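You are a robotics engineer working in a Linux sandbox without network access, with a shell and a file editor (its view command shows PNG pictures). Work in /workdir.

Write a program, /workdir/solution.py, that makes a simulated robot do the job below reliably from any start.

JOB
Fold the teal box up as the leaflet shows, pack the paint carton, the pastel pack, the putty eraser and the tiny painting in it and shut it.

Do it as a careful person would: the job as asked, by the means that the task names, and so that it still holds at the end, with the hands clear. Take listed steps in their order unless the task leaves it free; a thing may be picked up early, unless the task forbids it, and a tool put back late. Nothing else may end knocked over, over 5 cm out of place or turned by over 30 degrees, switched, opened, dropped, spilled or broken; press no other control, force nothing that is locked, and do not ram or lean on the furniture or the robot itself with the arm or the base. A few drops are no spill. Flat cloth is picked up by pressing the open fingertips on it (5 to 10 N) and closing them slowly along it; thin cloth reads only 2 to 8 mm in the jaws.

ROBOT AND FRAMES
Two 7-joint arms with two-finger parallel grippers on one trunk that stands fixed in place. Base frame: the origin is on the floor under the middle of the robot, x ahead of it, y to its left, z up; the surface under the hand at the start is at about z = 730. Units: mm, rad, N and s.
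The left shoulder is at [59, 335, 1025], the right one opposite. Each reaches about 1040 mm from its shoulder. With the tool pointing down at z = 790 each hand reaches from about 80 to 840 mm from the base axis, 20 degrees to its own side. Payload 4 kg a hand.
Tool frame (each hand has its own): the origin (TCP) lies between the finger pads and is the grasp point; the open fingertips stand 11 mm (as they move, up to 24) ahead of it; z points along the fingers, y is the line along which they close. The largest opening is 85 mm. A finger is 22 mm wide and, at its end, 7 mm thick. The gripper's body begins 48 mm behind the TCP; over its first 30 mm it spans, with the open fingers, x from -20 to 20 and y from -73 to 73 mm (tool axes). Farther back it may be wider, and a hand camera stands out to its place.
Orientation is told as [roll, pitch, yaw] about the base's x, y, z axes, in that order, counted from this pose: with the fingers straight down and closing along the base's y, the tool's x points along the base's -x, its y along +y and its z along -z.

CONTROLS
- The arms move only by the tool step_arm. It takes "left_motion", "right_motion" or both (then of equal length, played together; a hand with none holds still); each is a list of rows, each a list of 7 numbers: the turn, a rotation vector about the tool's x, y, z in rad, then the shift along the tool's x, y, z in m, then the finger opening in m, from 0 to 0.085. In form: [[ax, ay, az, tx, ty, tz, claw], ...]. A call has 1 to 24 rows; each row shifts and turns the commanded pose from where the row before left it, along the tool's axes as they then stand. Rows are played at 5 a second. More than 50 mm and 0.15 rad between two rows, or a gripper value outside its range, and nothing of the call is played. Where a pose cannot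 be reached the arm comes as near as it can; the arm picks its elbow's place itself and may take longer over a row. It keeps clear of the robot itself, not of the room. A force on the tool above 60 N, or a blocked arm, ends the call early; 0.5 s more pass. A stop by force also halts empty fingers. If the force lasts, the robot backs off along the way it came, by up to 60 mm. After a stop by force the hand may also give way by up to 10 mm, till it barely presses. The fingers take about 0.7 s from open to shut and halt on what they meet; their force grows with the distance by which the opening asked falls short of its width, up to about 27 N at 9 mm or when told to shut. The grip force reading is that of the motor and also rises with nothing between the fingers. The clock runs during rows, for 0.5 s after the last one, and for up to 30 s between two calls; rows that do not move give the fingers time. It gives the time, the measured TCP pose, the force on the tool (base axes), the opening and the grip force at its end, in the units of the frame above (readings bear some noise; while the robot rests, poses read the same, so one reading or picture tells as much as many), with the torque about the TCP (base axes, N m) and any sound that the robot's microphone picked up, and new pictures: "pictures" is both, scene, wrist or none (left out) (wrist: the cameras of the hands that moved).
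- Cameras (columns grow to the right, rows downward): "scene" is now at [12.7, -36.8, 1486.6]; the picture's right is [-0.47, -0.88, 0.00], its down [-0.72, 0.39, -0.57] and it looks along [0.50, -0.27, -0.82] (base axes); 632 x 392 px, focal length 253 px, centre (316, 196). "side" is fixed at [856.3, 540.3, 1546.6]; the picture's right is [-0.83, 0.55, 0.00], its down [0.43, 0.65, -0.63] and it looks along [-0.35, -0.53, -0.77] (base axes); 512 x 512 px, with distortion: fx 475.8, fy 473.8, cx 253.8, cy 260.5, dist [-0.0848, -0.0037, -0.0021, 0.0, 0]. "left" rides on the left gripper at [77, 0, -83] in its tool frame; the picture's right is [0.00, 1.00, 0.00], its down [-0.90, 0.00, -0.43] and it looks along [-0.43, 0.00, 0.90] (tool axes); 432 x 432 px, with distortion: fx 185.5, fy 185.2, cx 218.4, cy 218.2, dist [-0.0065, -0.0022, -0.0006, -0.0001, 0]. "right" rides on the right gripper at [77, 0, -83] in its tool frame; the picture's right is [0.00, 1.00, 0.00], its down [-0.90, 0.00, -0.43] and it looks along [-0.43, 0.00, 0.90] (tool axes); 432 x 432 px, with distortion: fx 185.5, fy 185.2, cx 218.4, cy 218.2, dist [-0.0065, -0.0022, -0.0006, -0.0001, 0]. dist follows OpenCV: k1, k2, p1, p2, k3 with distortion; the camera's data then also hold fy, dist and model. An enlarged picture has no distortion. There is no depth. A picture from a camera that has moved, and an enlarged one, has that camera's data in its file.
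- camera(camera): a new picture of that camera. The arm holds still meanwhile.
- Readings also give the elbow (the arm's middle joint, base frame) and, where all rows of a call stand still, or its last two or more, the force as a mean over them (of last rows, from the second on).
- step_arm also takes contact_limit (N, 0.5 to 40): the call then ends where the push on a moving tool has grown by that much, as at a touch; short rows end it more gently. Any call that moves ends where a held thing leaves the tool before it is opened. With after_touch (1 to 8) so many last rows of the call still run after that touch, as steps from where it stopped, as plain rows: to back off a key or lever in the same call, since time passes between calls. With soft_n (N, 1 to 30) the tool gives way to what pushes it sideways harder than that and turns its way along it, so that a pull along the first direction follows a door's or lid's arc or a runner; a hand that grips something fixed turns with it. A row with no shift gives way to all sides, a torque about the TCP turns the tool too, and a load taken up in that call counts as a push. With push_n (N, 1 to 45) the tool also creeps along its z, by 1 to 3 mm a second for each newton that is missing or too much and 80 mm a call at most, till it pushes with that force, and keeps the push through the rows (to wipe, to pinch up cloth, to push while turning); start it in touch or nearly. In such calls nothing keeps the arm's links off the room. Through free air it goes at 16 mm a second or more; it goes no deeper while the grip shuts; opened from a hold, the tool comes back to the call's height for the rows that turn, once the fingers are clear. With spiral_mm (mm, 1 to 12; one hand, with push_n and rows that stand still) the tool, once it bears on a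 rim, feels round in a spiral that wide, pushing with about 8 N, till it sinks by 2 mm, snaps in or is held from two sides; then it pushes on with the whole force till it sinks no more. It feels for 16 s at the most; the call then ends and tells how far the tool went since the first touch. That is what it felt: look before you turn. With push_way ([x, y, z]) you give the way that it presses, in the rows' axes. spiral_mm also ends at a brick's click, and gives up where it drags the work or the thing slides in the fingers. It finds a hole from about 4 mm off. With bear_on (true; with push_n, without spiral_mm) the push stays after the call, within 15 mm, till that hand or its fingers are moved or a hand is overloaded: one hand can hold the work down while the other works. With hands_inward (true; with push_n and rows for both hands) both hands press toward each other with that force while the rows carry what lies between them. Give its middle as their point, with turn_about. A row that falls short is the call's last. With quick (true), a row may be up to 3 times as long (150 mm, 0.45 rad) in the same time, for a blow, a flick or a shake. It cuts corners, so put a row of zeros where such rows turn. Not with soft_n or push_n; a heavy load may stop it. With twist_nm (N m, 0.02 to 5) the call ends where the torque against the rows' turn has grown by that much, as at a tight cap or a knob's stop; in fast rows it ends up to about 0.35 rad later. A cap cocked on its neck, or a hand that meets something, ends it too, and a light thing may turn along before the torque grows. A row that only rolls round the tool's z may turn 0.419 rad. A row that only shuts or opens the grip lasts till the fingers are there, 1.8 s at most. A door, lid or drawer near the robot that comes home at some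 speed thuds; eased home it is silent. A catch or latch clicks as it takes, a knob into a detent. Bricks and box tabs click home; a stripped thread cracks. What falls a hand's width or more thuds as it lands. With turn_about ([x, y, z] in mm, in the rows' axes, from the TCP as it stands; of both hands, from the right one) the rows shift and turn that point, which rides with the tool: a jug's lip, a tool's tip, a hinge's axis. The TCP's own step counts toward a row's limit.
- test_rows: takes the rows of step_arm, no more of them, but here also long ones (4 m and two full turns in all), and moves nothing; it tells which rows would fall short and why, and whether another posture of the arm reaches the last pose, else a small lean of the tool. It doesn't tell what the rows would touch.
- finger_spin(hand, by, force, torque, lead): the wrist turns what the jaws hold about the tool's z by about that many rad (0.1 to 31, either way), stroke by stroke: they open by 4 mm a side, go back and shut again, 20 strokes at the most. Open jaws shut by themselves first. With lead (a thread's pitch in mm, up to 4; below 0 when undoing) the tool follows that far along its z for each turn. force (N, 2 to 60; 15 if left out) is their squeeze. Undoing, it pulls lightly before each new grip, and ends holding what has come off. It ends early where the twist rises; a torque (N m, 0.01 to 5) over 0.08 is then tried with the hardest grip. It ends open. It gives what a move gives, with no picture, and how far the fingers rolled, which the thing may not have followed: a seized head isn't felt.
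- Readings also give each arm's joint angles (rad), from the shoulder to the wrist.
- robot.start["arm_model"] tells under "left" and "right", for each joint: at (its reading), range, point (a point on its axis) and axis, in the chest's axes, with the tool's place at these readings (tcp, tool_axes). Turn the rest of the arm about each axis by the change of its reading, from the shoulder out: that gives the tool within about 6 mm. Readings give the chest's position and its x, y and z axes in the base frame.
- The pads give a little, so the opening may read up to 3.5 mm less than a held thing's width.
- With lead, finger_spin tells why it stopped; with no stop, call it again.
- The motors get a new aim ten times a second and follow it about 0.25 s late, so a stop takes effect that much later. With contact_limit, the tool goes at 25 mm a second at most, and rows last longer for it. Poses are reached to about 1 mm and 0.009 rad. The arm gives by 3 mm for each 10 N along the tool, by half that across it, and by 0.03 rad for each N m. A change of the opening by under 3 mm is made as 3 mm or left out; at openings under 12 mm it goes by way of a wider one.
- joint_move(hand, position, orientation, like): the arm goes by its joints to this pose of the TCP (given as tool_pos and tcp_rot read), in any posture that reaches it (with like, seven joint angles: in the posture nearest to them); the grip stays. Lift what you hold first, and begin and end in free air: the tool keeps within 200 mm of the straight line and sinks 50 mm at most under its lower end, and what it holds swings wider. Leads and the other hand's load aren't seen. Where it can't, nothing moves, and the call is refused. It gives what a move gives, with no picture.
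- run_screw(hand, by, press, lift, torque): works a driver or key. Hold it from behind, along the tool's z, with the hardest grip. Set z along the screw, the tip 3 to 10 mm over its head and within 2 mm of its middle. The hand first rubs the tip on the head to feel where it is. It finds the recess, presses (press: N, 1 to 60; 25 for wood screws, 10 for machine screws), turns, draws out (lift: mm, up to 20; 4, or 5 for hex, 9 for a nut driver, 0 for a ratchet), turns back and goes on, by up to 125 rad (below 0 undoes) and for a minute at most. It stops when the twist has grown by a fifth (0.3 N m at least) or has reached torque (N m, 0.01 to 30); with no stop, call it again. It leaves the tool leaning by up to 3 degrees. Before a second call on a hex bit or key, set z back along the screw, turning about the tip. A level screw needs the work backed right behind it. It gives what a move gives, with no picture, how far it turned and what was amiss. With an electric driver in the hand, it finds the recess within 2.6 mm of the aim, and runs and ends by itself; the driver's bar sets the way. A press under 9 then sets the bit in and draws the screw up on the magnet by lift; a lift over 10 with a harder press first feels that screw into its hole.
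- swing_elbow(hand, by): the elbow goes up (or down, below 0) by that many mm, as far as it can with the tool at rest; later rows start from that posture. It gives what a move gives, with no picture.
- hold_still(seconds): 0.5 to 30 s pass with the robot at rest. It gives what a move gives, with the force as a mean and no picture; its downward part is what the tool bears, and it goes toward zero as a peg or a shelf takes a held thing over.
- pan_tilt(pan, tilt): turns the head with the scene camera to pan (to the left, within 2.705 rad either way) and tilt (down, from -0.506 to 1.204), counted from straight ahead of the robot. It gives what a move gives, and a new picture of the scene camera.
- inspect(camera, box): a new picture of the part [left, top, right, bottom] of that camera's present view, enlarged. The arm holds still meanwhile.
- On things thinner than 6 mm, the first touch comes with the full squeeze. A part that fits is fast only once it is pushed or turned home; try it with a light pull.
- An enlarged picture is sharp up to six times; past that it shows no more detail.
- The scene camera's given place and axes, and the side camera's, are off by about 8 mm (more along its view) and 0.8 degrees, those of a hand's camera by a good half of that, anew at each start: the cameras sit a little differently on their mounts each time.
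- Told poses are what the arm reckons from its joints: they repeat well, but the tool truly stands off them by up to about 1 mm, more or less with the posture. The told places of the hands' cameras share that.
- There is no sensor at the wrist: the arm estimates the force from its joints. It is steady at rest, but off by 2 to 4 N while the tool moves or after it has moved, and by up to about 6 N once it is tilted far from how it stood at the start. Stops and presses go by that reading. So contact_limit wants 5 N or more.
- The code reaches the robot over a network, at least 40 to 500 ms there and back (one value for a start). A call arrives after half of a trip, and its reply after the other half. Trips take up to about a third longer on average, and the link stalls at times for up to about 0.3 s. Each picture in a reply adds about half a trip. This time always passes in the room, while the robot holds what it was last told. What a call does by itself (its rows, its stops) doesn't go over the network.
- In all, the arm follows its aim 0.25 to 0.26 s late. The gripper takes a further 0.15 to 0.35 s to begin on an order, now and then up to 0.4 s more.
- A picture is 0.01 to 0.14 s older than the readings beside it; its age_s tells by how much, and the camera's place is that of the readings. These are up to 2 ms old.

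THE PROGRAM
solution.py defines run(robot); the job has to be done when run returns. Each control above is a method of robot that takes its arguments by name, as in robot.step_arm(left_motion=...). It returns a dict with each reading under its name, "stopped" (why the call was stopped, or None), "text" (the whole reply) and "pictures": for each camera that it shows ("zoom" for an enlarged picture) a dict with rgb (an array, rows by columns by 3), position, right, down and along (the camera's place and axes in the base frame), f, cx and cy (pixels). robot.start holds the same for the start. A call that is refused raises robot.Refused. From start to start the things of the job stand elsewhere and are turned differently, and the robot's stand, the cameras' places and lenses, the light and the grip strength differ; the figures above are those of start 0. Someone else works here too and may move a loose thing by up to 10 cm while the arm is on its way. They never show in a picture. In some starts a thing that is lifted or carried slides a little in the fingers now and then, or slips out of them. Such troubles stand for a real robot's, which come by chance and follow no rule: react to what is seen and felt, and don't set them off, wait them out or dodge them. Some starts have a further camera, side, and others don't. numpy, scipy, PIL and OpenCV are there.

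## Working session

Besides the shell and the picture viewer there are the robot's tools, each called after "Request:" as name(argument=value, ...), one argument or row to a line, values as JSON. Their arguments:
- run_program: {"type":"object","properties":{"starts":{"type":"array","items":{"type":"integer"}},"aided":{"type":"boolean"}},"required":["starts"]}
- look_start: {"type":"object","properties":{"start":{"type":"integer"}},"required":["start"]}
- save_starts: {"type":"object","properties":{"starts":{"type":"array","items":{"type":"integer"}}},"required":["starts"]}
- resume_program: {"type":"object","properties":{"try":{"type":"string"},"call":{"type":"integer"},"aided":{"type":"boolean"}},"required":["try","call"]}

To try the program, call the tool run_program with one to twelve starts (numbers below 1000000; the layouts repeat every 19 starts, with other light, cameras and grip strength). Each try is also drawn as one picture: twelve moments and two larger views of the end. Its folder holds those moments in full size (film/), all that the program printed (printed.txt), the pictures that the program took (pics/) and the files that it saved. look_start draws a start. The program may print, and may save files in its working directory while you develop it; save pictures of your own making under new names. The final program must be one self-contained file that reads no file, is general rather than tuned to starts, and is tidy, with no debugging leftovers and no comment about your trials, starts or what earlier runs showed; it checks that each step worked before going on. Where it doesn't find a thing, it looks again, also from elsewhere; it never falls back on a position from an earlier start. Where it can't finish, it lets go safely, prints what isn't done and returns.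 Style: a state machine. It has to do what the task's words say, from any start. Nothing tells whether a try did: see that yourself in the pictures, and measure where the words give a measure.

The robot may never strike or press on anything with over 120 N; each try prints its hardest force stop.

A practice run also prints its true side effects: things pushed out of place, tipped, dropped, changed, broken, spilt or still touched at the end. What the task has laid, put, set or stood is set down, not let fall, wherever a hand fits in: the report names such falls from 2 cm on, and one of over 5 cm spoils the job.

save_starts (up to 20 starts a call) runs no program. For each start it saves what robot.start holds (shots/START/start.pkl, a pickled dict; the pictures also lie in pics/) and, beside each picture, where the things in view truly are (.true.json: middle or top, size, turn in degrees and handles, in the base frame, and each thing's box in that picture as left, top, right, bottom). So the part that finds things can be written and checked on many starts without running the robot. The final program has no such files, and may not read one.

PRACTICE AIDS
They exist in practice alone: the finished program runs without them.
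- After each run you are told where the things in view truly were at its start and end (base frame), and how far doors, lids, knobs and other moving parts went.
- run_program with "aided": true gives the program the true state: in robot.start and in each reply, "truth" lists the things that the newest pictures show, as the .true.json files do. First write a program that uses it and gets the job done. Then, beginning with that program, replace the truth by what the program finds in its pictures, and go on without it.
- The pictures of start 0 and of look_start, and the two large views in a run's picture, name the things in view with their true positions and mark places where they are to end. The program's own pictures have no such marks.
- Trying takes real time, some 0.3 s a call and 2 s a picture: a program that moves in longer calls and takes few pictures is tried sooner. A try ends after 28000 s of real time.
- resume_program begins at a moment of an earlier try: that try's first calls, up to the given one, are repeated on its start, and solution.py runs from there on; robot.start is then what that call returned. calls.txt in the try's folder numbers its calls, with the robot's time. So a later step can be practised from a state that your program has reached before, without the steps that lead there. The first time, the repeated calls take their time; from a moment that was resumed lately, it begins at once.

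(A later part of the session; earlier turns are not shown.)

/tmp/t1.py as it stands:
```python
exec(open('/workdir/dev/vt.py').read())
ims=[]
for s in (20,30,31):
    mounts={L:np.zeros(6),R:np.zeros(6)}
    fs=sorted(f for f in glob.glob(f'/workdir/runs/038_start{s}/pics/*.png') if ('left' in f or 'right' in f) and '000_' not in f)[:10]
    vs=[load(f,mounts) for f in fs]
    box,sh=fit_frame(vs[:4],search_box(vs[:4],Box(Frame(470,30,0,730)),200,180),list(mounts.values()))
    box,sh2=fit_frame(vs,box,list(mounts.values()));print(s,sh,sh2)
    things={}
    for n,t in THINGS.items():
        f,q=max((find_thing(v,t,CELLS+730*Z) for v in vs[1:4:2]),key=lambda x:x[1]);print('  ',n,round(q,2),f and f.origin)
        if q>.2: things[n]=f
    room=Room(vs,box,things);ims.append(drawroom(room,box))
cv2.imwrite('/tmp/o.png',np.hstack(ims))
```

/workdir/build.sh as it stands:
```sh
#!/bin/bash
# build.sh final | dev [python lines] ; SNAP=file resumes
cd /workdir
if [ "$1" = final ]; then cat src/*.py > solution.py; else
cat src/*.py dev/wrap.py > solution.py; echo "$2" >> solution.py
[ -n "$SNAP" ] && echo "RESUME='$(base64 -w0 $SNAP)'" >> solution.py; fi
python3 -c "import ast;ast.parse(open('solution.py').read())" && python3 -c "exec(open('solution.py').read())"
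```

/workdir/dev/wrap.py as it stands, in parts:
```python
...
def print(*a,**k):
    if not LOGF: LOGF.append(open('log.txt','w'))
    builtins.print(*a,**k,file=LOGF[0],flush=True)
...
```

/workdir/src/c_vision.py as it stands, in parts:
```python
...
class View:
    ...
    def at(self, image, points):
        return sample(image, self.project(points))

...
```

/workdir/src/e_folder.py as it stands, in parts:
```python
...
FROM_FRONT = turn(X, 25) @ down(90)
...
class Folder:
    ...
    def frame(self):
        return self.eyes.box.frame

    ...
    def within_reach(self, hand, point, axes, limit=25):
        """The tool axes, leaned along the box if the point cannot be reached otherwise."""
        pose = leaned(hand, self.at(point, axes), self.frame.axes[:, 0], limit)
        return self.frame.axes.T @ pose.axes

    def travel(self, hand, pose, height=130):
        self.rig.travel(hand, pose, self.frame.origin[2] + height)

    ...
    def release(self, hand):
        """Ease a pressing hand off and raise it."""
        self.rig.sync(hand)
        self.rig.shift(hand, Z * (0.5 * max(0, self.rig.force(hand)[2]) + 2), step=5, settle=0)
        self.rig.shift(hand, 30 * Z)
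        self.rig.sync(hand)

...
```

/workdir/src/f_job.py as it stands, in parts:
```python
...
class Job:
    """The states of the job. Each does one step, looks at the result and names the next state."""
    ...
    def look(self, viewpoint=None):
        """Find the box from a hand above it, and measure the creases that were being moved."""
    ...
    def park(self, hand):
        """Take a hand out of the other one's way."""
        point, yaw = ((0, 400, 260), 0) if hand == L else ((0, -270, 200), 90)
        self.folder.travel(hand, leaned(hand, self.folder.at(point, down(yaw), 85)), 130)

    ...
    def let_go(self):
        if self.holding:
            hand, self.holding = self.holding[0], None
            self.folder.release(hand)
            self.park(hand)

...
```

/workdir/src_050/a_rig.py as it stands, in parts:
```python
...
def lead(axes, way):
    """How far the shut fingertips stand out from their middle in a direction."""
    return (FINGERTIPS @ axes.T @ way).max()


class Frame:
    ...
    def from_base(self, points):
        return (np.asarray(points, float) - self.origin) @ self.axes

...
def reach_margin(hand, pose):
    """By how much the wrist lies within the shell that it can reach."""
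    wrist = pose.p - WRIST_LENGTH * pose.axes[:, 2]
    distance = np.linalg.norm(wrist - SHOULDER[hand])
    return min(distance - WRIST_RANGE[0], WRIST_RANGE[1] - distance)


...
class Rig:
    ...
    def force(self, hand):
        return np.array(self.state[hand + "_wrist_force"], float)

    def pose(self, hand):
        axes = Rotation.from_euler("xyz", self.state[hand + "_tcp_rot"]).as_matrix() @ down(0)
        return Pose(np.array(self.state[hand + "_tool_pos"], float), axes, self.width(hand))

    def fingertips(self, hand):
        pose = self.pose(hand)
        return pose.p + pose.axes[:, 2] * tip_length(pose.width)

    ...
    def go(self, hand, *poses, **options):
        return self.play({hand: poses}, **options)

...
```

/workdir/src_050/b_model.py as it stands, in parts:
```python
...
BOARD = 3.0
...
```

Request:
run_program(
  starts=[39,50,42,43,44],
  aided=true,
)

```text
start 39: the program ran to its end; ended at 960 s after 402 calls; force stops 0; side effects: none; picture: runs/054_start39/film.png
truly, at the start (base frame, mm): teal box middle [501.0, 121.0, 731.0], turned 147.0 degrees; paint carton middle [511.0, -327.0, 740.0], turned 153.0 degrees; teal box inside top [500.0, 120.0, 733.0], turned 147.0 degrees; pastel pack middle [509.0, -236.0, 739.0], turned -37.0 degrees; putty eraser middle [564.0, -136.0, 738.0], turned 138.0 degrees; tiny painting middle [748.0, -311.0, 738.0], turned -100.0 degrees; teal box front wall middle [559.0, 210.0, 731.0], turned to -0.0 degrees (shut 90.0, open 0.0); teal box wall top middle [573.0, 233.0, 731.0], turned to -0.0 degrees (shut 90.0, open 0.0); teal box inner wall middle [588.0, 256.0, 731.0], turned to -0.0 degrees (shut 90.0, open 0.0); teal box right side middle [396.0,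 189.0, 731.0], turned to 0.0 degrees (shut 90.0, open 0.0); teal box left side middle [607.0, 53.0, 731.0], turned to 0.0 degrees (shut 90.0, open 0.0); teal box left lid wing middle [485.0, -117.0, 731.0], turned to 0.0 degrees (shut 90.0, open 0.0); teal box right front ear middle [454.0, 280.0, 731.0], turned to -0.0 degrees (shut 90.0, open 0.0); teal box back wall middle [444.0, 32.0, 731.0], turned to -0.0 degrees (shut 90.0, open 0.0); teal box left front ear middle [665.0, 144.0, 731.0], turned to -0.0 degrees (shut 90.0, open 0.0); teal box lid flap middle [338.0, -133.0, 731.0], turned to 0.0 degrees (shut 90.0, open 0.0)
truly, at the end (base frame, mm): teal box middle [464.0, 119.0, 732.0], turned -1.0 degrees; paint carton middle [511.0, -327.0, 740.0], turned 153.0 degrees; teal box inside top [464.0, 121.0, 733.0], turned -1.0 degrees; pastel pack middle [509.0, -236.0, 739.0], turned -37.0 degrees; putty eraser middle [564.0, -136.0, 738.0], turned 138.0 degrees; tiny painting middle [748.0, -311.0, 738.0], turned -100.0 degrees; teal box right lid wing middle [563.0, 327.0, 750.0], turned to 93.4 degrees (shut 90.0, open 0.0); teal box wall top middle [462.0, 41.0, 780.0], turned to 89.3 degrees (shut 90.0, open 0.0); teal box lid flap middle [469.0, 421.0, 732.0], turned to 0.2 degrees (shut 90.0, open 0.0); teal box front wall middle [462.0, 37.0, 756.0], turned to 89.4 degrees (shut 90.0, open 0.0); teal box lid middle [467.0, 325.0, 731.0], turned to 0.0 degrees (shut 90.0, open 0.0); teal box inner wall middle [462.0, 44.0, 756.0], turned to 89.9 degrees (shut 90.0, open 0.0); teal box left front ear middle [390.0, 42.0, 756.0], turned to 89.6 degrees (shut 90.0, open 0.0); teal box right front ear middle [535.0, 39.0, 756.0], turned to 89.6 degrees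 (shut 90.0, open 0.0); teal box right back ear middle [540.0, 198.0, 756.0], turned to 86.3 degrees (shut 90.0, open 0.0); teal box left lid wing middle [352.0, 330.0, 732.0], turned to 0.5 degrees (shut 90.0, open 0.0)
truly, parts that move: teal box front wall turns from 90 (shut) to 0 (open) degrees: -0 at the start, -0.2 to 90.6 on the way, 89.4 at the end; teal box wall top turns from 90 (shut) to 0 (open) degrees: -0 at the start, -0 to 90 on the way, 89.3 at the end; teal box inner wall turns from 90 (shut) to 0 (open) degrees: -0 at the start, -0 to 124.8 on the way, 89.9 at the end; teal box right side turns from 90 (shut) to 0 (open) degrees: 0 at the start, -0.2 to 142.4 on the way, 89.2 at the end; teal box left side turns from 90 (shut) to 0 (open) degrees: 0 at the start, -0.2 to 147 on the way, 89.2 at the end; teal box left lid wing turns from 90 (shut) to 0 (open) degrees: 0 at the start, 0 to 0.6 on the way, 0.5 at the end; teal box right front ear turns from 90 (shut) to 0 (open) degrees: -0 at the start, -17.7 to 143.5 on the way, 89.6 at the end; teal box back wall turns from 90 (shut) to 0 (open) degrees: -0 at the start, -1.2 to 0.4 on the way, -0 at the end
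END wings #402 t960 FW=89 WT=89 IW=90 RS=89 LS=89 LWg=0 RFE=90 BW=-0 LFE=90 FL=0 LID=0 LBE=87 RBE=86 RWg=93 | survey1 place3 sides5 front_ears5 front_wall4 back_ears3 wings13 recover10 | stops 10  GIVEUP the step 'wings' keeps failing

start 50: the program ran to its end; ended at 555 s after 228 calls; force stops 0; side effects: none; picture: runs/054_start50/film.png
truly, at the start (base frame, mm): teal box middle [488.0, 54.0, 731.0], turned 36.0 degrees; paint carton middle [444.0, -352.0, 740.0], turned 66.0 degrees; teal box inside top [487.0, 56.0, 733.0], turned 36.0 degrees; pastel pack middle [637.0, -286.0, 739.0], turned -89.0 degrees; putty eraser middle [371.0, -162.0, 738.0], turned 95.0 degrees; tiny painting middle [467.0, -244.0, 738.0], turned -116.0 degrees; teal box right side middle [589.0, 129.0, 731.0], turned to 0.0 degrees (shut 90.0, open 0.0); teal box front wall middle [551.0, -31.0, 731.0], turned to -0.0 degrees (shut 90.0, open 0.0); teal box right front ear middle [653.0, 43.0, 731.0], turned to -0.0 degrees (shut 90.0, open 0.0); teal box back wall middle [425.0, 139.0, 731.0], turned to -0.0 degrees (shut 90.0, open 0.0); teal box right back ear middle [526.0, 214.0, 731.0], turned to 0.0 degrees (shut 90.0, open 0.0); teal box wall top middle [567.0, -53.0, 731.0], turned to -0.0 degrees (shut 90.0, open 0.0); teal box inner wall middle [583.0, -74.0, 731.0], turned to -0.0 degrees (shut 90.0, open 0.0); teal box left side middle [387.0, -20.0, 731.0], turned to 0.0 degrees (shut 90.0, open 0.0); box leaflet middle [826.0, 63.0, 863.0], turned -103.0 degrees; teal box left front ear middle [451.0, -107.0, 731.0], turned to -0.0 degrees (shut 90.0, open 0.0)
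truly, at the end (base frame, mm): teal box middle [444.0, 79.0, 731.0], turned -8.0 degrees; paint carton middle [444.0, -352.0, 740.0], turned 66.0 degrees; teal box inside top [444.0, 81.0, 733.0], turned -8.0 degrees; pastel pack middle [637.0, -286.0, 739.0], turned -89.0 degrees; putty eraser middle [371.0, -162.0, 738.0], turned 95.0 degrees; tiny painting middle [467.0, -244.0, 738.0], turned -116.0 degrees; teal box lid middle [472.0, 283.0, 732.0], turned to -0.0 degrees (shut 90.0, open 0.0); teal box back wall middle [458.0, 184.0, 732.0], turned to 0.0 degrees (shut 90.0, open 0.0); teal box right back ear middle [562.0, 169.0, 755.0], turned to -0.8 degrees (shut 90.0, open 0.0); teal box left back ear middle [348.0, 197.0, 755.0], turned to -17.6 degrees (shut 90.0, open 0.0); teal box right lid wing middle [586.0, 271.0, 732.0], turned to 0.1 degrees (shut 90.0, open 0.0); teal box left lid wing middle [358.0, 302.0, 732.0], turned to 0.1 degrees (shut 90.0, open 0.0); teal box lid flap middle [484.0, 379.0, 732.0], turned to 0.0 degrees (shut 90.0, open 0.0); teal box left side middle [343.0, 93.0, 756.0], turned to 88.1 degrees (shut 90.0, open 0.0); teal box left front ear middle [320.0, -11.0, 755.0], turned to -17.6 degrees (shut 90.0, open 0.0); teal box right side middle [547.0, 65.0, 756.0], turned to 83.7 degrees (shut 90.0, open 0.0)
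truly, parts that move: teal box right side turns from 90 (shut) to 0 (open) degrees: 0 at the start, -0.1 to 140.4 on the way, 83.7 at the end; teal box front wall turns from 90 (shut) to 0 (open) degrees: -0 at the start, -0.6 to 0.3 on the way, 0.2 at the end; teal box right front ear turns from 90 (shut) to 0 (open) degrees: -0 at the start, -12.2 to 145.4 on the way, 84.1 at the end; teal box back wall turns from 90 (shut) to 0 (open) degrees: -0 at the start, -0.1 to 0.6 on the way, 0 at the end; teal box right back ear turns from 90 (shut) to 0 (open) degrees: 0 at the start, -12.2 to 0 on the way, -0.8 at the end; teal box wall top turns from 90 (shut) to 0 (open) degrees: -0 at the start, -0 to 0.3 on the way, 0.3 at the end; teal box inner wall turns from 90 (shut) to 0 (open) degrees: -0 at the start, -0 to -0 on the way, -0 at the end; teal box left side turns from 90 (shut) to 0 (open) degrees: 0 at the start, -0.1 to 148.6 on the way, 88.1 at the end
END front_ears #228 t555 RS=84 FW=0 RFE=84 BW=1 RBE=-1 WT=0 IW=-0 LS=88 LFE=-18 RWg=0 FL=-0 LID=-1 LWg=0 LBE=-18 | survey1 place3 sides5 front_ears13 | stops 0  GIVEUP the step 'front_ears' keeps failing

start 42: the program ran to its end; ended at 668 s after 290 calls; force stops 0; side effects: none; picture: runs/054_start42/film.png
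truly, at the start (base frame, mm): teal box middle [599.0, 22.0, 731.0], turned 12.0 degrees; paint carton middle [458.0, -424.0, 740.0], turned -99.0 degrees; teal box inside top [599.0, 23.0, 733.0], turned 12.0 degrees; pastel pack middle [464.0, -272.0, 739.0], turned 24.0 degrees; putty eraser middle [353.0, -44.0, 738.0], turned -130.0 degrees; tiny painting middle [599.0, -314.0, 738.0], turned 40.0 degrees; teal box back wall middle [577.0, 125.0, 731.0], turned to -0.0 degrees (shut 90.0, open 0.0); teal box left back ear middle [454.0, 98.0, 731.0], turned to 0.0 degrees (shut 90.0, open 0.0); teal box left side middle [476.0, -5.0, 731.0], turned to 0.0 degrees (shut 90.0, open 0.0); teal box lid middle [556.0, 223.0, 731.0], turned to 0.0 degrees (shut 90.0, open 0.0); teal box left lid wing middle [442.0, 202.0, 731.0], turned to 0.0 degrees (shut 90.0, open 0.0); teal box right back ear middle [700.0, 151.0, 731.0], turned to 0.0 degrees (shut 90.0, open 0.0); teal box right side middle [722.0, 48.0, 731.0], turned to 0.0 degrees (shut 90.0, open 0.0); teal box front wall middle [621.0, -82.0, 731.0], turned to -0.0 degrees (shut 90.0, open 0.0); teal box right lid wing middle [668.0, 250.0, 731.0], turned to 0.0 degrees (shut 90.0, open 0.0); teal box left front ear middle [499.0, -110.0, 731.0], turned to -0.0 degrees (shut 90.0, open 0.0)
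truly, at the end (base frame, mm): teal box middle [468.0, 247.0, 732.0], turned 2.0 degrees; paint carton middle [458.0, -424.0, 740.0], turned -99.0 degrees; teal box inside top [468.0, 248.0, 733.0], turned 2.0 degrees; pastel pack middle [464.0, -272.0, 739.0], turned 24.0 degrees; putty eraser middle [353.0, -44.0, 738.0], turned -130.0 degrees; tiny painting middle [599.0, -314.0, 738.0], turned 40.0 degrees; teal box right side middle [575.0, 251.0, 755.0], turned to 77.0 degrees (shut 90.0, open 0.0); teal box right front ear middle [549.0, 167.0, 761.0], turned to 82.3 degrees (shut 90.0, open 0.0); teal box lid middle [460.0, 453.0, 732.0], turned to -0.0 degrees (shut 90.0, open 0.0); teal box back wall middle [464.0, 352.0, 732.0], turned to 0.0 degrees (shut 90.0, open 0.0); teal box right back ear middle [574.0, 356.0, 754.0], turned to -6.3 degrees (shut 90.0, open 0.0); teal box left back ear middle [355.0, 347.0, 755.0], turned to -13.1 degrees (shut 90.0, open 0.0); teal box right lid wing middle [576.0, 460.0, 732.0], turned to 0.1 degrees (shut 90.0, open 0.0); teal box left lid wing middle [345.0, 452.0, 732.0], turned to 0.2 degrees (shut 90.0, open 0.0); teal box lid flap middle [457.0, 549.0, 731.0], turned to 0.0 degrees (shut 90.0, open 0.0); teal box front wall middle [471.0, 141.0, 732.0], turned to 0.1 degrees (shut 90.0, open 0.0)
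truly, parts that move: teal box back wall turns from 90 (shut) to 0 (open) degrees: -0 at the start, -0 to 0.3 on the way, 0 at the end; teal box left back ear turns from 90 (shut) to 0 (open) degrees: 0 at the start, -27.9 to 0.1 on the way, -13.1 at the end; teal box left side turns from 90 (shut) to 0 (open) degrees: 0 at the start, 0 to 146.6 on the way, 86.7 at the end; teal box lid turns from 90 (shut) to 0 (open) degrees: 0 at the start, -0.2 to 0 on the way, -0 at the end; teal box left lid wing turns from 90 (shut) to 0 (open) degrees: 0 at the start, 0 to 0.2 on the way, 0.2 at the end; teal box right back ear turns from 90 (shut) to 0 (open) degrees: 0 at the start, -17.8 to 0.1 on the way, -6.3 at the end; teal box right side turns from 90 (shut) to 0 (open) degrees: 0 at the start, 0 to 142.4 on the way, 77 at the end; teal box front wall turns from 90 (shut) to 0 (open) degrees: -0 at the start, -0 to 0.2 on the way, 0.1 at the end
END recover #290 t668 BW=0 LBE=-13 LS=87 LID=-0 LWg=0 RBE=-6 RS=77 FW=0 RWg=0 LFE=-13 FL=0 IW=-0 WT=0 RFE=82 | survey1 place2 sides6 front_ears12 recover11 | stops 0  GIVEUP the step 'recover' keeps failing

start 43: the program ran to its end; ended at 619 s after 278 calls; force stops 0; side effects: none; picture: runs/054_start43/film.png
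truly, at the start (base frame, mm): teal box middle [590.0, -10.0, 731.0], turned -4.0 degrees; paint carton middle [646.0, -317.0, 740.0], turned 36.0 degrees; teal box inside top [590.0, -8.0, 733.0], turned -4.0 degrees; pastel pack middle [550.0, -450.0, 739.0], turned 19.0 degrees; putty eraser middle [789.0, -275.0, 738.0], turned 154.0 degrees; tiny painting middle [781.0, -464.0, 738.0], turned -92.0 degrees; teal box left side middle [465.0, -2.0, 731.0], turned to 0.0 degrees (shut 90.0, open 0.0); teal box left back ear middle [471.0, 103.0, 731.0], turned to 0.0 degrees (shut 90.0, open 0.0); teal box left front ear middle [458.0, -109.0, 731.0], turned to -0.0 degrees (shut 90.0, open 0.0); teal box left lid wing middle [488.0, 206.0, 731.0], turned to 0.0 degrees (shut 90.0, open 0.0); teal box back wall middle [597.0, 96.0, 731.0], turned to -0.0 degrees (shut 90.0, open 0.0); teal box front wall middle [583.0, -116.0, 731.0], turned to -0.0 degrees (shut 90.0, open 0.0); teal box wall top middle [582.0, -143.0, 731.0], turned to -0.0 degrees (shut 90.0, open 0.0); teal box inner wall middle [580.0, -170.0, 731.0], turned to 0.0 degrees (shut 90.0, open 0.0); teal box lid middle [603.0, 196.0, 731.0], turned to 0.0 degrees (shut 90.0, open 0.0); teal box right side middle [715.0, -18.0, 731.0], turned to 0.0 degrees (shut 90.0, open 0.0)
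truly, at the end (base frame, mm): teal box middle [520.0, 192.0, 731.0], turned 2.0 degrees; paint carton middle [646.0, -317.0, 740.0], turned 36.0 degrees; teal box inside top [519.0, 193.0, 733.0], turned 2.0 degrees; pastel pack middle [550.0, -450.0, 739.0], turned 19.0 degrees; putty eraser middle [789.0, -275.0, 738.0], turned 154.0 degrees; tiny painting middle [781.0, -464.0, 738.0], turned -92.0 degrees; teal box right side middle [626.0, 195.0, 755.0], turned to 77.6 degrees (shut 90.0, open 0.0); teal box right front ear middle [600.0, 113.0, 761.0], turned to 83.8 degrees (shut 90.0, open 0.0); teal box lid middle [513.0, 398.0, 732.0], turned to -0.0 degrees (shut 90.0, open 0.0); teal box back wall middle [516.0, 297.0, 732.0], turned to 0.0 degrees (shut 90.0, open 0.0); teal box left back ear middle [407.0, 293.0, 755.0], turned to -13.1 degrees (shut 90.0, open 0.0); teal box right back ear middle [623.0, 300.0, 755.0], turned to -0.8 degrees (shut 90.0, open 0.0); teal box left lid wing middle [397.0, 397.0, 732.0], turned to 0.2 degrees (shut 90.0, open 0.0); teal box right lid wing middle [628.0, 405.0, 732.0], turned to 0.0 degrees (shut 90.0, open 0.0); teal box lid flap middle [510.0, 494.0, 732.0], turned to 0.0 degrees (shut 90.0, open 0.0); teal box front wall middle [523.0, 86.0, 732.0], turned to 0.1 degrees (shut 90.0, open 0.0)
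truly, parts that move: teal box left side turns from 90 (shut) to 0 (open) degrees: 0 at the start, 0 to 146.6 on the way, 86.7 at the end; teal box left back ear turns from 90 (shut) to 0 (open) degrees: 0 at the start, -27.9 to 0.1 on the way, -13.1 at the end; teal box left front ear turns from 90 (shut) to 0 (open) degrees: -0 at the start, -27.9 to -0 on the way, -13.1 at the end; teal box left lid wing turns from 90 (shut) to 0 (open) degrees: 0 at the start, 0 to 0.2 on the way, 0.2 at the end; teal box back wall turns from 90 (shut) to 0 (open) degrees: -0 at the start, -0 to 0.3 on the way, 0 at the end; teal box front wall turns from 90 (shut) to 0 (open) degrees: -0 at the start, -0 to 0.5 on the way, 0.1 at the end; teal box wall top turns from 90 (shut) to 0 (open) degrees: -0 at the start, -0 to 0.1 on the way, 0.1 at the end; teal box inner wall turns from 90 (shut) to 0 (open) degrees: 0 at the start, 0 to 0 on the way, 0 at the end
END recover #278 t619 LS=87 LBE=-13 LFE=-13 LWg=0 BW=0 FW=0 WT=0 IW=0 LID=-0 RS=78 FL=0 RWg=0 RBE=-1 RFE=84 | survey1 place2 sides5 front_ears12 recover11 | stops 0  GIVEUP the step 'recover' keeps failing

start 44: the program ran to its end; ended at 531 s after 238 calls; force stops 0; side effects: none; picture: runs/054_start44/film.png
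truly, at the start (base frame, mm): teal box middle [396.0, 131.0, 731.0], turned -35.0 degrees; paint carton middle [427.0, -140.0, 740.0], turned -109.0 degrees; teal box inside top [397.0, 132.0, 733.0], turned -35.0 degrees; pastel pack middle [340.0, -249.0, 739.0], turned 49.0 degrees; putty eraser middle [524.0, -224.0, 738.0], turned 142.0 degrees; tiny painting middle [444.0, -316.0, 738.0], turned -167.0 degrees; teal box right side middle [499.0, 59.0, 731.0], turned to 0.0 degrees (shut 90.0, open 0.0); teal box right front ear middle [437.0, -29.0, 731.0], turned to -0.0 degrees (shut 90.0, open 0.0); teal box front wall middle [335.0, 45.0, 731.0], turned to -0.0 degrees (shut 90.0, open 0.0); teal box right back ear middle [559.0, 145.0, 731.0], turned to 0.0 degrees (shut 90.0, open 0.0); box leaflet middle [714.0, -2.0, 863.0], turned -99.0 degrees; teal box wall top middle [319.0, 22.0, 731.0], turned to -0.0 degrees (shut 90.0, open 0.0); teal box back wall middle [457.0, 218.0, 731.0], turned to -0.0 degrees (shut 90.0, open 0.0); teal box inner wall middle [304.0, 0.0, 731.0], turned to 0.0 degrees (shut 90.0, open 0.0); teal box left side middle [293.0, 203.0, 731.0], turned to 0.0 degrees (shut 90.0, open 0.0); teal box left front ear middle [232.0, 116.0, 731.0], turned to -0.0 degrees (shut 90.0, open 0.0)
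truly, at the end (base frame, mm): teal box middle [430.0, 142.0, 731.0], turned -25.0 degrees; paint carton middle [427.0, -140.0, 740.0], turned -109.0 degrees; teal box inside top [431.0, 143.0, 733.0], turned -25.0 degrees; pastel pack middle [340.0, -249.0, 739.0], turned 49.0 degrees; putty eraser middle [524.0, -224.0, 738.0], turned 142.0 degrees; tiny painting middle [444.0, -316.0, 738.0], turned -167.0 degrees; teal box lid flap middle [556.0, 416.0, 732.0], turned to 0.4 degrees (shut 90.0, open 0.0); teal box lid middle [516.0, 329.0, 731.0], turned to -0.0 degrees (shut 90.0, open 0.0); teal box left lid wing middle [412.0, 380.0, 732.0], turned to 0.1 degrees (shut 90.0, open 0.0); teal box inner wall middle [392.0, 59.0, 786.0], turned to 71.0 degrees (shut 90.0, open 0.0); teal box right lid wing middle [622.0, 284.0, 732.0], turned to 0.5 degrees (shut 90.0, open 0.0); teal box left side middle [336.0, 185.0, 756.0], turned to 86.6 degrees (shut 90.0, open 0.0); teal box wall top middle [383.0, 40.0, 772.0], turned to 32.0 degrees (shut 90.0, open 0.0); teal box left front ear middle [329.0, 99.0, 757.0], turned to 85.5 degrees (shut 90.0, open 0.0); teal box left back ear middle [375.0, 282.0, 755.0], turned to -11.1 degrees (shut 90.0, open 0.0); teal box front wall middle [390.0, 54.0, 750.0], turned to 51.2 degrees (shut 90.0, open 0.0)
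truly, parts that move: teal box right side turns from 90 (shut) to 0 (open) degrees: 0 at the start, 0 to 142.6 on the way, 85.2 at the end; teal box right front ear turns from 90 (shut) to 0 (open) degrees: -0 at the start, -18.4 to 144.3 on the way, 85.3 at the end; teal box front wall turns from 90 (shut) to 0 (open) degrees: -0 at the start, -0.1 to 90.6 on the way, 51.2 at the end; teal box right back ear turns from 90 (shut) to 0 (open) degrees: 0 at the start, -18.3 to 0 on the way, -6.8 at the end; teal box wall top turns from 90 (shut) to 0 (open) degrees: -0 at the start, -0 to 59.1 on the way, 32 at the end; teal box back wall turns from 90 (shut) to 0 (open) degrees: -0 at the start, -0.1 to 1.9 on the way, -0 at the end; teal box inner wall turns from 90 (shut) to 0 (open) degrees: 0 at the start, 0 to 123.3 on the way, 71 at the end; teal box left side turns from 90 (shut) to 0 (open) degrees: 0 at the start, 0 to 145 on the way, 86.6 at the end
END recover #238 t531 RS=85 RFE=85 FW=51 RBE=-7 WT=32 BW=-0 IW=71 LS=87 LFE=86 LWg=0 FL=0 LID=-0 LBE=-11 RWg=0 | survey1 place2 sides5 front_ears5 front_wall5 recover11 | stops 0  GIVEUP the step 'recover' keeps failing
```

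```bash
cd /workdir; grep -A14 "== wings" runs/054_start39/log.txt | cut -c1-230 | sed -n 1,34p
```

```text
== wings #234 t622
  #240 sh 0.90 mv [-1.8 -2.8] err [-0.1  2.2] 0.0 |  |
   STOP 242 stopped in row 11 (right hand): the arm was blocked; the commanded pose is now the measured one

== recover #242 t640
  #250 sh 0.86 mv [0.6 1.6] err [-0.   2.2] -0.1 |  |
== wings #250 t653
  #253 sh 0.85 mv [-0.5 -0.1] err [-0.5  2.2] -0.1 |  |
   STOP 255 stopped in row 11 (right hand): the arm was blocked; the commanded pose is now the measured one

== recover #255 t665
  #263 sh 0.87 mv [0.3 1.5] err [-0.1  2.2] -0.1 |  |
== wings #263 t679
  #266 sh 0.89 mv [ 0.  -0.1] err [-0.1  2.1] -0.2 |  |
   STOP 268 stopped in row 11 (right hand): the arm was blocked; the commanded pose is now the measured one

== recover #268 t690
  #276 sh 0.86 mv [0.5 1.6] err [-0.1  2.2] -0.3 |  |
== wings #276 t704
  #279 sh 0.87 mv [0.3 0.1] err [0.3 2.3] -0.2 |  |
  #283 sh 0.92 mv [0.7 0.5] err [0.4 1.9] 0.1 |  |
   lift (4.6,-0.1 F0,3) (-1.6,0.0 F4,5) (-2.5,0.5 F10,2) (-3.0,1.7 F15,2) (-3.5,2.7 F17,2) (-4.2,2.6 F19,2) (-30.7,37.8 F7,8)
  #294 sh 0.90 mv [-1.2  0.3] err [-0.1  2. ] -0.1 | RWg=34 | RWg 28/34
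== wings #294 t739
  #303 sh 0.96 mv [0.6 0.1] err [0.4 2.1] -0.0 | RWg=94 | RWg 92/94
== wings #303 t772
  #310 sh 0.88 mv [-1.8 -5. ] err [-0.6  2.3] 0.1 |  |
   STOP 312 stopped in row 11 (right hand): the arm was blocked; the commanded pose is now the measured one

== recover #312 t790
  #320 sh 0.88 mv [1.  1.1] err [-0.1  2.4] 0.1 |  |
== wings #320 t804
  #323 sh 0.88 mv [0.3 0.1] err [0.2 2.5] 0.2 |  |
   STOP 325 stopped in row 11 (right hand): the arm was blocked; the commanded pose is now the measured one
```

```bash
cd /workdir; sed -n 1,400p runs/054_start50/log.txt | cut -c1-200 | grep -v "lift (" | sed -n 1,48p
```

```text
== survey #0 t0 <paint  q0.87 e[-0.7  0.3] 0> <pastel q0.89 e[-1.   0.5] -0> <putty  q0.63 e[-2.2 -4.7] 3> <tiny p q0.84 e[0.2 0.7] 1>
== place #28 t64
  #37 sh 0.98 mv [ 1.8 -1.6] err [ 0.7 -0.1] 0.1 |  |
== place #37 t86
  #46 sh 1.00 mv [ 0.5 -0.7] err [0.7 0.1] 0.0 |  |
== place #46 t107
== sides #46 t107
  #49 sh 0.94 mv [0.6 0.2] err [1.2 0.2] 0.2 |  |
  #53 sh 0.94 mv [-0.3  0.1] err [1.  0.4] 0.1 |  |
  #65 sh 0.96 mv [-1.7  0.5] err [0.7 0.5] 0.2 | RS=34 | RS 30/34
== sides #65 t144
  #74 sh 0.96 mv [-0.2 -0.2] err [1.2 0.3] 0.1 | RS=84 | RS 82/84 RFE -0/-1 RBE -0/-1
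== sides #74 t176
  #81 sh 0.95 mv [-2.3 -3.4] err [0.9 0.2] 0.1 |  |
  #85 sh 0.97 mv [0.1 0.6] err [1.1 0.6] -0.0 |  |
  #95 sh 0.96 mv [ 1.4 -0.1] err [0.8 0.3] 0.3 | LS=37 | LS 36/37
== sides #95 t214
  #104 sh 0.96 mv [0.7 0. ] err [1.  0.3] 0.2 | LS=88 LFE=-18 LBE=-18 | LS 88/88 LFE -18/-18 LBE -18/-18
== sides #104 t244
== front_ears #104 t244
  #111 sh 0.92 mv [-2.9 -1.6] err [0.5 0.7] 0.1 |  |
  #115 sh 0.90 mv [-0.1 -0.3] err [0.3 0.5] 0.1 |  |
  #124 sh 0.89 mv [ 0.3 -0.3] err [ 0.6 -0. ] 0.2 | RS=77 RFE=85 | RS 76/77 RFE 84/85
== front_ears #124 t300
  #133 sh 0.91 mv [-1.2 -0.1] err [1.  0.3] 0.1 | RS=84 | RS 83/84
== front_ears #133 t321
  #142 sh 0.90 mv [-7.5  0.1] err [0.7 0.5] 0.1 |  | RS 83/84
== front_ears #142 t344
  #151 sh 0.90 mv [-7.8  0.6] err [0.5 0.3] 0.0 |  | RS 83/84
== front_ears #151 t366
  #160 sh 0.89 mv [-4.2  0. ] err [0.7 0.6] 0.0 |  | RS 83/84
== front_ears #160 t388
  #169 sh 0.90 mv [-2.8  0.1] err [0.6 0.3] 0.1 |  | RS 83/84
== front_ears #169 t411
  #178 sh 0.91 mv [-0.6  0.9] err [1.  0.3] 0.3 |  | RS 83/84
== front_ears #178 t434
  #187 sh 0.91 mv [-1.1  0.3] err [0.8 0.3] 0.2 |  | RS 83/84
== front_ears #187 t456
  #196 sh 0.91 mv [-0.3 -0.5] err [0.6 0. ] 0.2 |  | RS 83/84
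== front_ears #196 t479
  #205 sh 0.91 mv [-1.5  0.2] err [ 0.6 -0.2] 0.1 |  | RS 83/84
== front_ears #205 t501
  #214 sh 0.90 mv [-1.4  0. ] err [ 0.4 -0.2] -0.0 |  | RS 83/84
== front_ears #214 t524
  #223 sh 0.91 mv [-0.3  0.4] err [0.7 0.3] 0.1 |  | RS 83/84
== front_ears #223 t547
GIVEUP the step 'front_ears' keeps failing
```

```bash
cd /workdir; for s in 42 43; do echo S$s; sed -n 1,8p runs/054_start$s/log.txt | cut -c1-200;  grep -m3 -A7 "== front_ears" runs/054_start$s/log.txt | cut -c1-260 | head -16; done; echo S44;  sed -n 1,8p runs/054_start44/log.txt | cut -c1-200; grep -A9 "== front_wall" runs/054_start44/log.txt | cut -c1-260 | head -34
```

```text
S42

== survey #0 t0 <paint  q0.94 e[0.3 1.1] 0> <pastel q0.89 e[-1.4  0.6] -2> <putty  q0.76 e[0. 0.] -6> <tiny p q0.81 e[-2.5  0.1] 0>
== place #28 t64
  #38 sh 1.00 mv [1.  0.1] err [ 0.4 -0.5] 0.2 |  |
== place #38 t90
== sides #38 t90
  #41 sh 0.94 mv [-0.1  0.9] err [0.3 0.4] 0.4 |  |
  #45 sh 0.94 mv [0. 0.] err [0.3 0.5] 0.3 |  |
== front_ears #105 t244
  #112 sh 0.92 mv [-1.7 -1.3] err [-0.3  0.3] 0.3 |  |
  #116 sh 0.91 mv [-0.1 -0.6] err [-0.4 -0.3] 0.3 |  |
  #125 sh 0.92 mv [0.4 0.2] err [-0.  -0.1] 0.4 | RS=77 RFE=83 | RS 76/77 RFE 83/83
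== front_ears #125 t301
   NOTE 126 right hand out of reach, approached as far as the arm can: row 16 (row 16: joint 4 at its end (1 is at the shoulder); short by 9.0 mm and 0.017 rad)

== recover #126 t307
   NOTE 128 right hand out of reach, approached as far as the arm can: row 1 (row 1: joint 4 at its end (1 is at the shoulder); short by 12.0 mm and 0.0 rad)

  #134 sh 0.93 mv [-2.3 11.3] err [-0.3  0. ] 0.1 |  | RS 76/77
== front_ears #134 t325
  #137 sh 0.93 mv [ 0.1 -0.1] err [-0.2 -0. ] 0.1 |  |
  #141 sh 0.92 mv [ 0.3 -0.2] err [ 0.1 -0.2] 0.2 |  |
   NOTE 142 right hand out of reach, approached as far as the arm can: row 16 (row 16: joint 4 at its end (1 is at the shoulder); short by 18.0 mm and 0.052 rad)

S43

== survey #0 t0 <paint  q0.86 e[-1.  2.] 2> <pastel q0.84 e[0.5 1.4] -0> <putty  q0.86 e[-1.6 -0. ] 7> <tiny p q0.89 e[0.2 4. ] -2>
== place #28 t62
  #37 sh 1.00 mv [-0.  -0.4] err [ 0.2 -0.2] -0.1 |  |
== place #37 t83
== sides #37 t83
  #40 sh 0.94 mv [-0.6  0.1] err [-0.2 -0. ] 0.2 |  |
  #44 sh 0.95 mv [0.2 0. ] err [ 0.1 -0.3] -0.0 |  |
== front_ears #93 t215
  #100 sh 0.92 mv [-3.6 -3.5] err [ 0.1 -0.8] 0.0 |  |
  #104 sh 0.89 mv [ 0.1 -0.1] err [ 0.1 -0.9] 0.0 |  |
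  #113 sh 0.89 mv [ 0.3 -0.4] err [ 0.5 -1.5] 0.1 | RS=78 RFE=85 | RS 78/78 RFE 85/85
== front_ears #113 t270
   NOTE 114 right hand out of reach, approached as far as the arm can: row 16 (row 16: joint 4 at its end (1 is at the shoulder); short by 27.0 mm and 0.07 rad)

== recover #114 t275
   NOTE 116 right hand out of reach, approached as far as the arm can: row 2 (row 2: joint 4 at its end (1 is at the shoulder); short by 21.0 mm and 0.0 rad)

  #122 sh 0.93 mv [-3.9 13.2] err [-0.1 -1.3] 0.2 |  | RS 77/78
== front_ears #122 t294
  #125 sh 0.91 mv [-0.1  0. ] err [-0.2 -1.3] 0.2 |  |
  #129 sh 0.88 mv [ 0.1 -0.3] err [-0.1 -1.6] 0.2 |  |
   NOTE 130 right hand out of reach, approached as far as the arm can: row 16 (row 16: joint 4 at its end (1 is at the shoulder); short by 27.0 mm and 0.087 rad)

S44

== survey #0 t0 <paint  q0.88 e[0.6 1.3] 0> <pastel q0.86 e[1.1 1. ] 0> <putty  q0.86 e[-0.1 -0.7] -2> <tiny p q0.81 e[-0.4  0.6] -0>
== place #28 t64
  #37 sh 1.00 mv [-0.6 -0.3] err [ 0.2 -0.2] -0.0 |  |
== place #37 t88
== sides #37 t88
  #40 sh 0.94 mv [-0.6 -0.4] err [-0.5 -0.7] 0.1 |  |
  #44 sh 0.94 mv [0.1 0.4] err [-0.5 -0.6] 0.2 |  |
== front_wall #141 t359
   lift (5.3,0.1 F0,-0) (-1.8,0.1 F6,3) (-2.3,0.2 F10,3) (-3.0,0.3 F15,3) (-3.7,0.3 F17,1) (-4.2,0.3 F18,2) (-4.8,0.4 F18,1) (-53.7,40.9 F0,-0)
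  #155 sh 0.85 mv [-0.3  1.5] err [ 0.1 -0.7] 0.2 |  | IW 4/-0?
== front_wall #155 t385
   lift (5.0,0.3 F0,0) (-1.9,0.1 F6,6) (-2.3,0.2 F11,4) (-2.9,0.2 F15,2) (-3.5,0.3 F17,2) (-4.0,0.3 F19,2) (-52.6,43.7 F4,4)
  #168 sh 0.85 mv [0.5 1. ] err [ 0.6 -0.6] 0.2 | WT=4 | IW 35/-0?
== front_wall #168 t407
        pinch #173 l [-0.  49.1  8.7] F[-0.5  1.6 39.5] w86 el597 | r [   1.3 -135.8   12.5] F[2.  0.1 1.8] w3 el-23 | 
  raise_front #177 l [-0.4 48.5  8.6] F[-0.8  1.1 39.4] w86 el597 | r [  0.7 -98.7 124.2] F[ 1.  -1.  -1.7] w50 el22 | 
  #179 sh 0.83 mv [ 0.4 -0.3] err [ 1.1 -0.1] 0.3 | FW=35 | FW 42/35 IW 36/-0?
== front_wall #179 t434
   roll_front #186 l [-0.8 48.7  8.6] F[-0.5  0.7 39.1] w86 el597 | r [ 46.  -78.2  17.2] F[ 1.2 -1.6  8.2] w9 el-13 | RS=88 RFE=90 FW=91 WT=56 IW=123 LFE=90 [-1.1  0.1]
   NOTE 191 left hand out of reach, approached as far as the arm can: row 8 (row 8: joint 4 at its end (1 is at the shoulder); short by 8.0 mm and 0.087 rad)

== recover #191 t460
   NOTE 198 heard: thud

  #200 sh 0.80 mv [ 13.3 -23.3] err [0.1 0. ] 0.3 | RS=85 RFE=85 FW=51 WT=32 IW=71 LFE=86 | FW 68/51
== front_wall #200 t480
   NOTE 201 left hand out of reach, approached as far as the arm can: row 4 (row 4: joint 6, 7 at its end (1 is at the shoulder); short by 35.0 mm and 0.07 rad)

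== recover #201 t483
   NOTE 202 left hand out of reach, approached as far as the arm can: row 4 (row 4: joint 6, 7 at its end (1 is at the shoulder); short by 5.0 mm and 0.0 rad)

   NOTE 205 left hand out of reach, approached as far as the arm can: row 2 (row 2: joint 6, 7 at its end (1 is at the shoulder); short by 33.0 mm and 0.07 rad)

== recover #205 t488
   NOTE 206 left hand out of reach, approached as far as the arm can: row 4 (row 4: joint 6, 7 at its end (1 is at the shoulder); short by 5.0 mm and 0.0 rad)
```

```bash
cd /workdir; cat dev/kin.py; ls runs/054_start39; grep -n "^24[0-3] \|^31[0-2] " runs/054_start39/calls.txt | cut -c1-400; ls shots | head -30
```

```text
import pickle,numpy as np
from scipy.spatial.transform import Rotation as Rot
np.set_printoptions(precision=2,suppress=True,linewidth=200)
st=pickle.load(open('/workdir/shots/0/start.pkl','rb'));AM=st['arm_model'];CH=np.array(st['chest position'])
R0=np.diag([-1.,1,-1])
def rot(ax,deg):
    ax=np.array(ax,float); return Rot.from_rotvec(ax/np.linalg.norm(ax)*np.radians(deg)).as_matrix()
X,Y,Z=np.eye(3)
def down(yaw): return rot(Z,yaw)@R0
def fk(h,q):
    m=AM[h];Rm=np.eye(3);t=np.zeros(3);P=[];Ax=[]
    for i in range(7):
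        p=Rm@np.array(m['point'][i])+t;a=Rm@np.array(m['axis'][i]);a/=np.linalg.norm(a);P.append(p+CH);Ax.append(a)
        r=Rot.from_rotvec(a*(q[i]-m['at'][i])).as_matrix();Rm=r@Rm;t=r@(t-p)+p
    Q=Rm@np.array(m['tool_axes']).T
    return Rm@np.array(m['tcp'])+t+CH,Q,np.array(P),np.array(Ax)
def ik(h,q,p,Q,n=60):
    q=np.array(q,float);rg=np.array(AM[h]['range'])
    for i in range(n):
        p0,Q0,P,Ax=fk(h,q);e=np.r_[(p-p0)/1000,Rot.from_matrix(Q@Q0.T).as_rotvec()*.3]
        if np.linalg.norm(e)<1e-4:break
        J=np.vstack([np.cross(Ax,p0-P).T/1000,Ax.T*.3]);d=J.T@np.linalg.solve(J@J.T+1e-5*np.eye(6),e)
        q=np.clip(q+d*min(1,.15/abs(d).max()),rg[:,0],rg[:,1])
    return q,np.linalg.norm(e)*1000,P
if __name__=='__main__':
    for h,q in(('left',[.2,.6,-.5,1.3,.3,1.3,.9]),('right',[.5,.5,.7,1.5,-.4,1.3,-1.1])):
        for p,Q in ([((470,230,1080),down(90)),((470,420,1080),down(90)),((400,100,950),down(0)),((550,100,950),down(180))] if h=='left' else [((470,-320,1080),rot(X,-10)@down(90)),((470,-50,1080),down(90)),((550,50,950),down(180)),((470,150,950),down(270))]):
            r,e,P=ik(h,q,np.array(p,float),Q);print(h,p,r,round(e,1),P[3].round())
calls.txt
film
film.png
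log.txt
pics
printed.txt
snap_0000_survey.bin
snap_0030_place.bin
snap_0040_place.bin
snap_0049_place.bin
snap_0049_sides.bin
snap_0067_sides.bin
snap_0076_sides.bin
snap_0098_sides.bin
snap_0107_front_ears.bin
snap_0107_sides.bin
snap_0127_front_ears.bin
snap_0136_front_ears.bin
snap_0145_front_ears.bin
snap_0154_front_ears.bin
snap_0154_front_wall.bin
snap_0167_front_wall.bin
snap_0178_front_wall.bin
snap_0202_front_wall.bin
snap_0209_back_ears.bin
snap_0225_back_ears.bin
snap_0234_back_ears.bin
snap_0234_wings.bin
snap_0242_recover.bin
snap_0250_wings.bin
snap_0255_recover.bin
snap_0263_wings.bin
snap_0268_recover.bin
snap_0276_wings.bin
snap_0294_wings.bin
snap_0303_wings.bin
snap_0312_recover.bin
snap_0320_wings.bin
snap_0325_recover.bin
snap_0333_wings.bin
snap_0338_recover.bin
snap_0346_wings.bin
snap_0351_recover.bin
snap_0359_wings.bin
snap_0364_recover.bin
snap_0372_wings.bin
snap_0377_recover.bin
snap_0385_wings.bin
snap_0390_recover.bin
snap_0398_wings.bin
solution.py
views.pkl
240:240 631.9 s camera
241:241 636.2 s step_arm
242:242 639.5 s step_arm
243:243 641.2 s step_arm
310:310 782.5 s camera
311:311 786.7 s step_arm
312:312 790.1 s step_arm
0
1
10
11
12
13
14
15
16
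17
18
2
3
4
5
6
7
8
9
```

```bash
cd /workdir; sed -n 238,246p runs/054_start39/calls.txt | cut -c1-400; cat dev/t1.py | head -40
```

```text
238 629.6 s step_arm
239 631.7 s step_arm
240 631.9 s camera
241 636.2 s step_arm
242 639.5 s step_arm
243 641.2 s step_arm
244 642.3 s step_arm
245 643.9 s step_arm
246 645.8 s step_arm
exec(open('dev/vt.py').read())
lg=logged('051_start39');print([(d['call'],d['hand'][0],np.round(d['true'],0).tolist() if d['true'] else None) for d in lg[:16]])
for k in (0,4,8,12):
    views=[d['view'] for d in lg[k:k+4]]
    m={L:np.zeros(6),R:np.zeros(6)}
    for d in lg[k:k+4]: d['view'].mount=m[d['hand']]
    b=search_box(views,lg[k]['box'],200,180);b2,sh=fit_frame(views,b,list(m.values()))
    print(k,lg[k]['est'],b.frame.origin,b.frame.yaw,b2.frame.origin,b2.frame.yaw,sh)
d=[x for x in lg if x['call']==70][0]
ims=[draw(x['view'],x.get('tbox',x['box']),1) for x in lg[:4]]+[draw(d['view'],d['box'],1),draw(d['view'],d['tbox'],1)]
cv2.imwrite('/tmp/a.png',np.vstack([np.hstack(ims[:3]),np.hstack(ims[3:])]))
```

```bash
cd /workdir; cat > dev/z5.py <<'EOF'
def exp(job):
    f,rig=job.folder,job.rig
    job.let_go();job.park(R);job.look((L,0,285))
    P=lambda t:builtins.print(t,f.frame.from_base(rig.fingertips(R)),rig.force(R)@f.frame.axes,rig.state['stopped'],np.round(rig.state['right_joint angles'],2).tolist(),round(reach_margin(R,rig.pose(R))))
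    for opt in (dict(soft_n=2),dict(soft_n=4),dict()):
      for rep in range(2):
        point=(-55,205);axes=f.within_reach(R,(*point,0),FROM_FRONT,20)
        f.travel(R,f.at((*point,BOARD+2+lead(axes,-Z)),axes,50));P('before')
        way=(rig.aim[R].axes.T@-Z).tolist()
        try: rig.go(R,rig.aim[R],settle=10,push_n=42,push_way=way,bear_on=True,**opt)
        except Jam: pass
        P(str(opt));f.release(R)
    return 'done'
Job.wings=exp
EOF
SNAP=runs/054_start39/snap_0234_wings.bin ./build.sh dev "$(cat dev/z5.py)"
```

```text
(no output)
```

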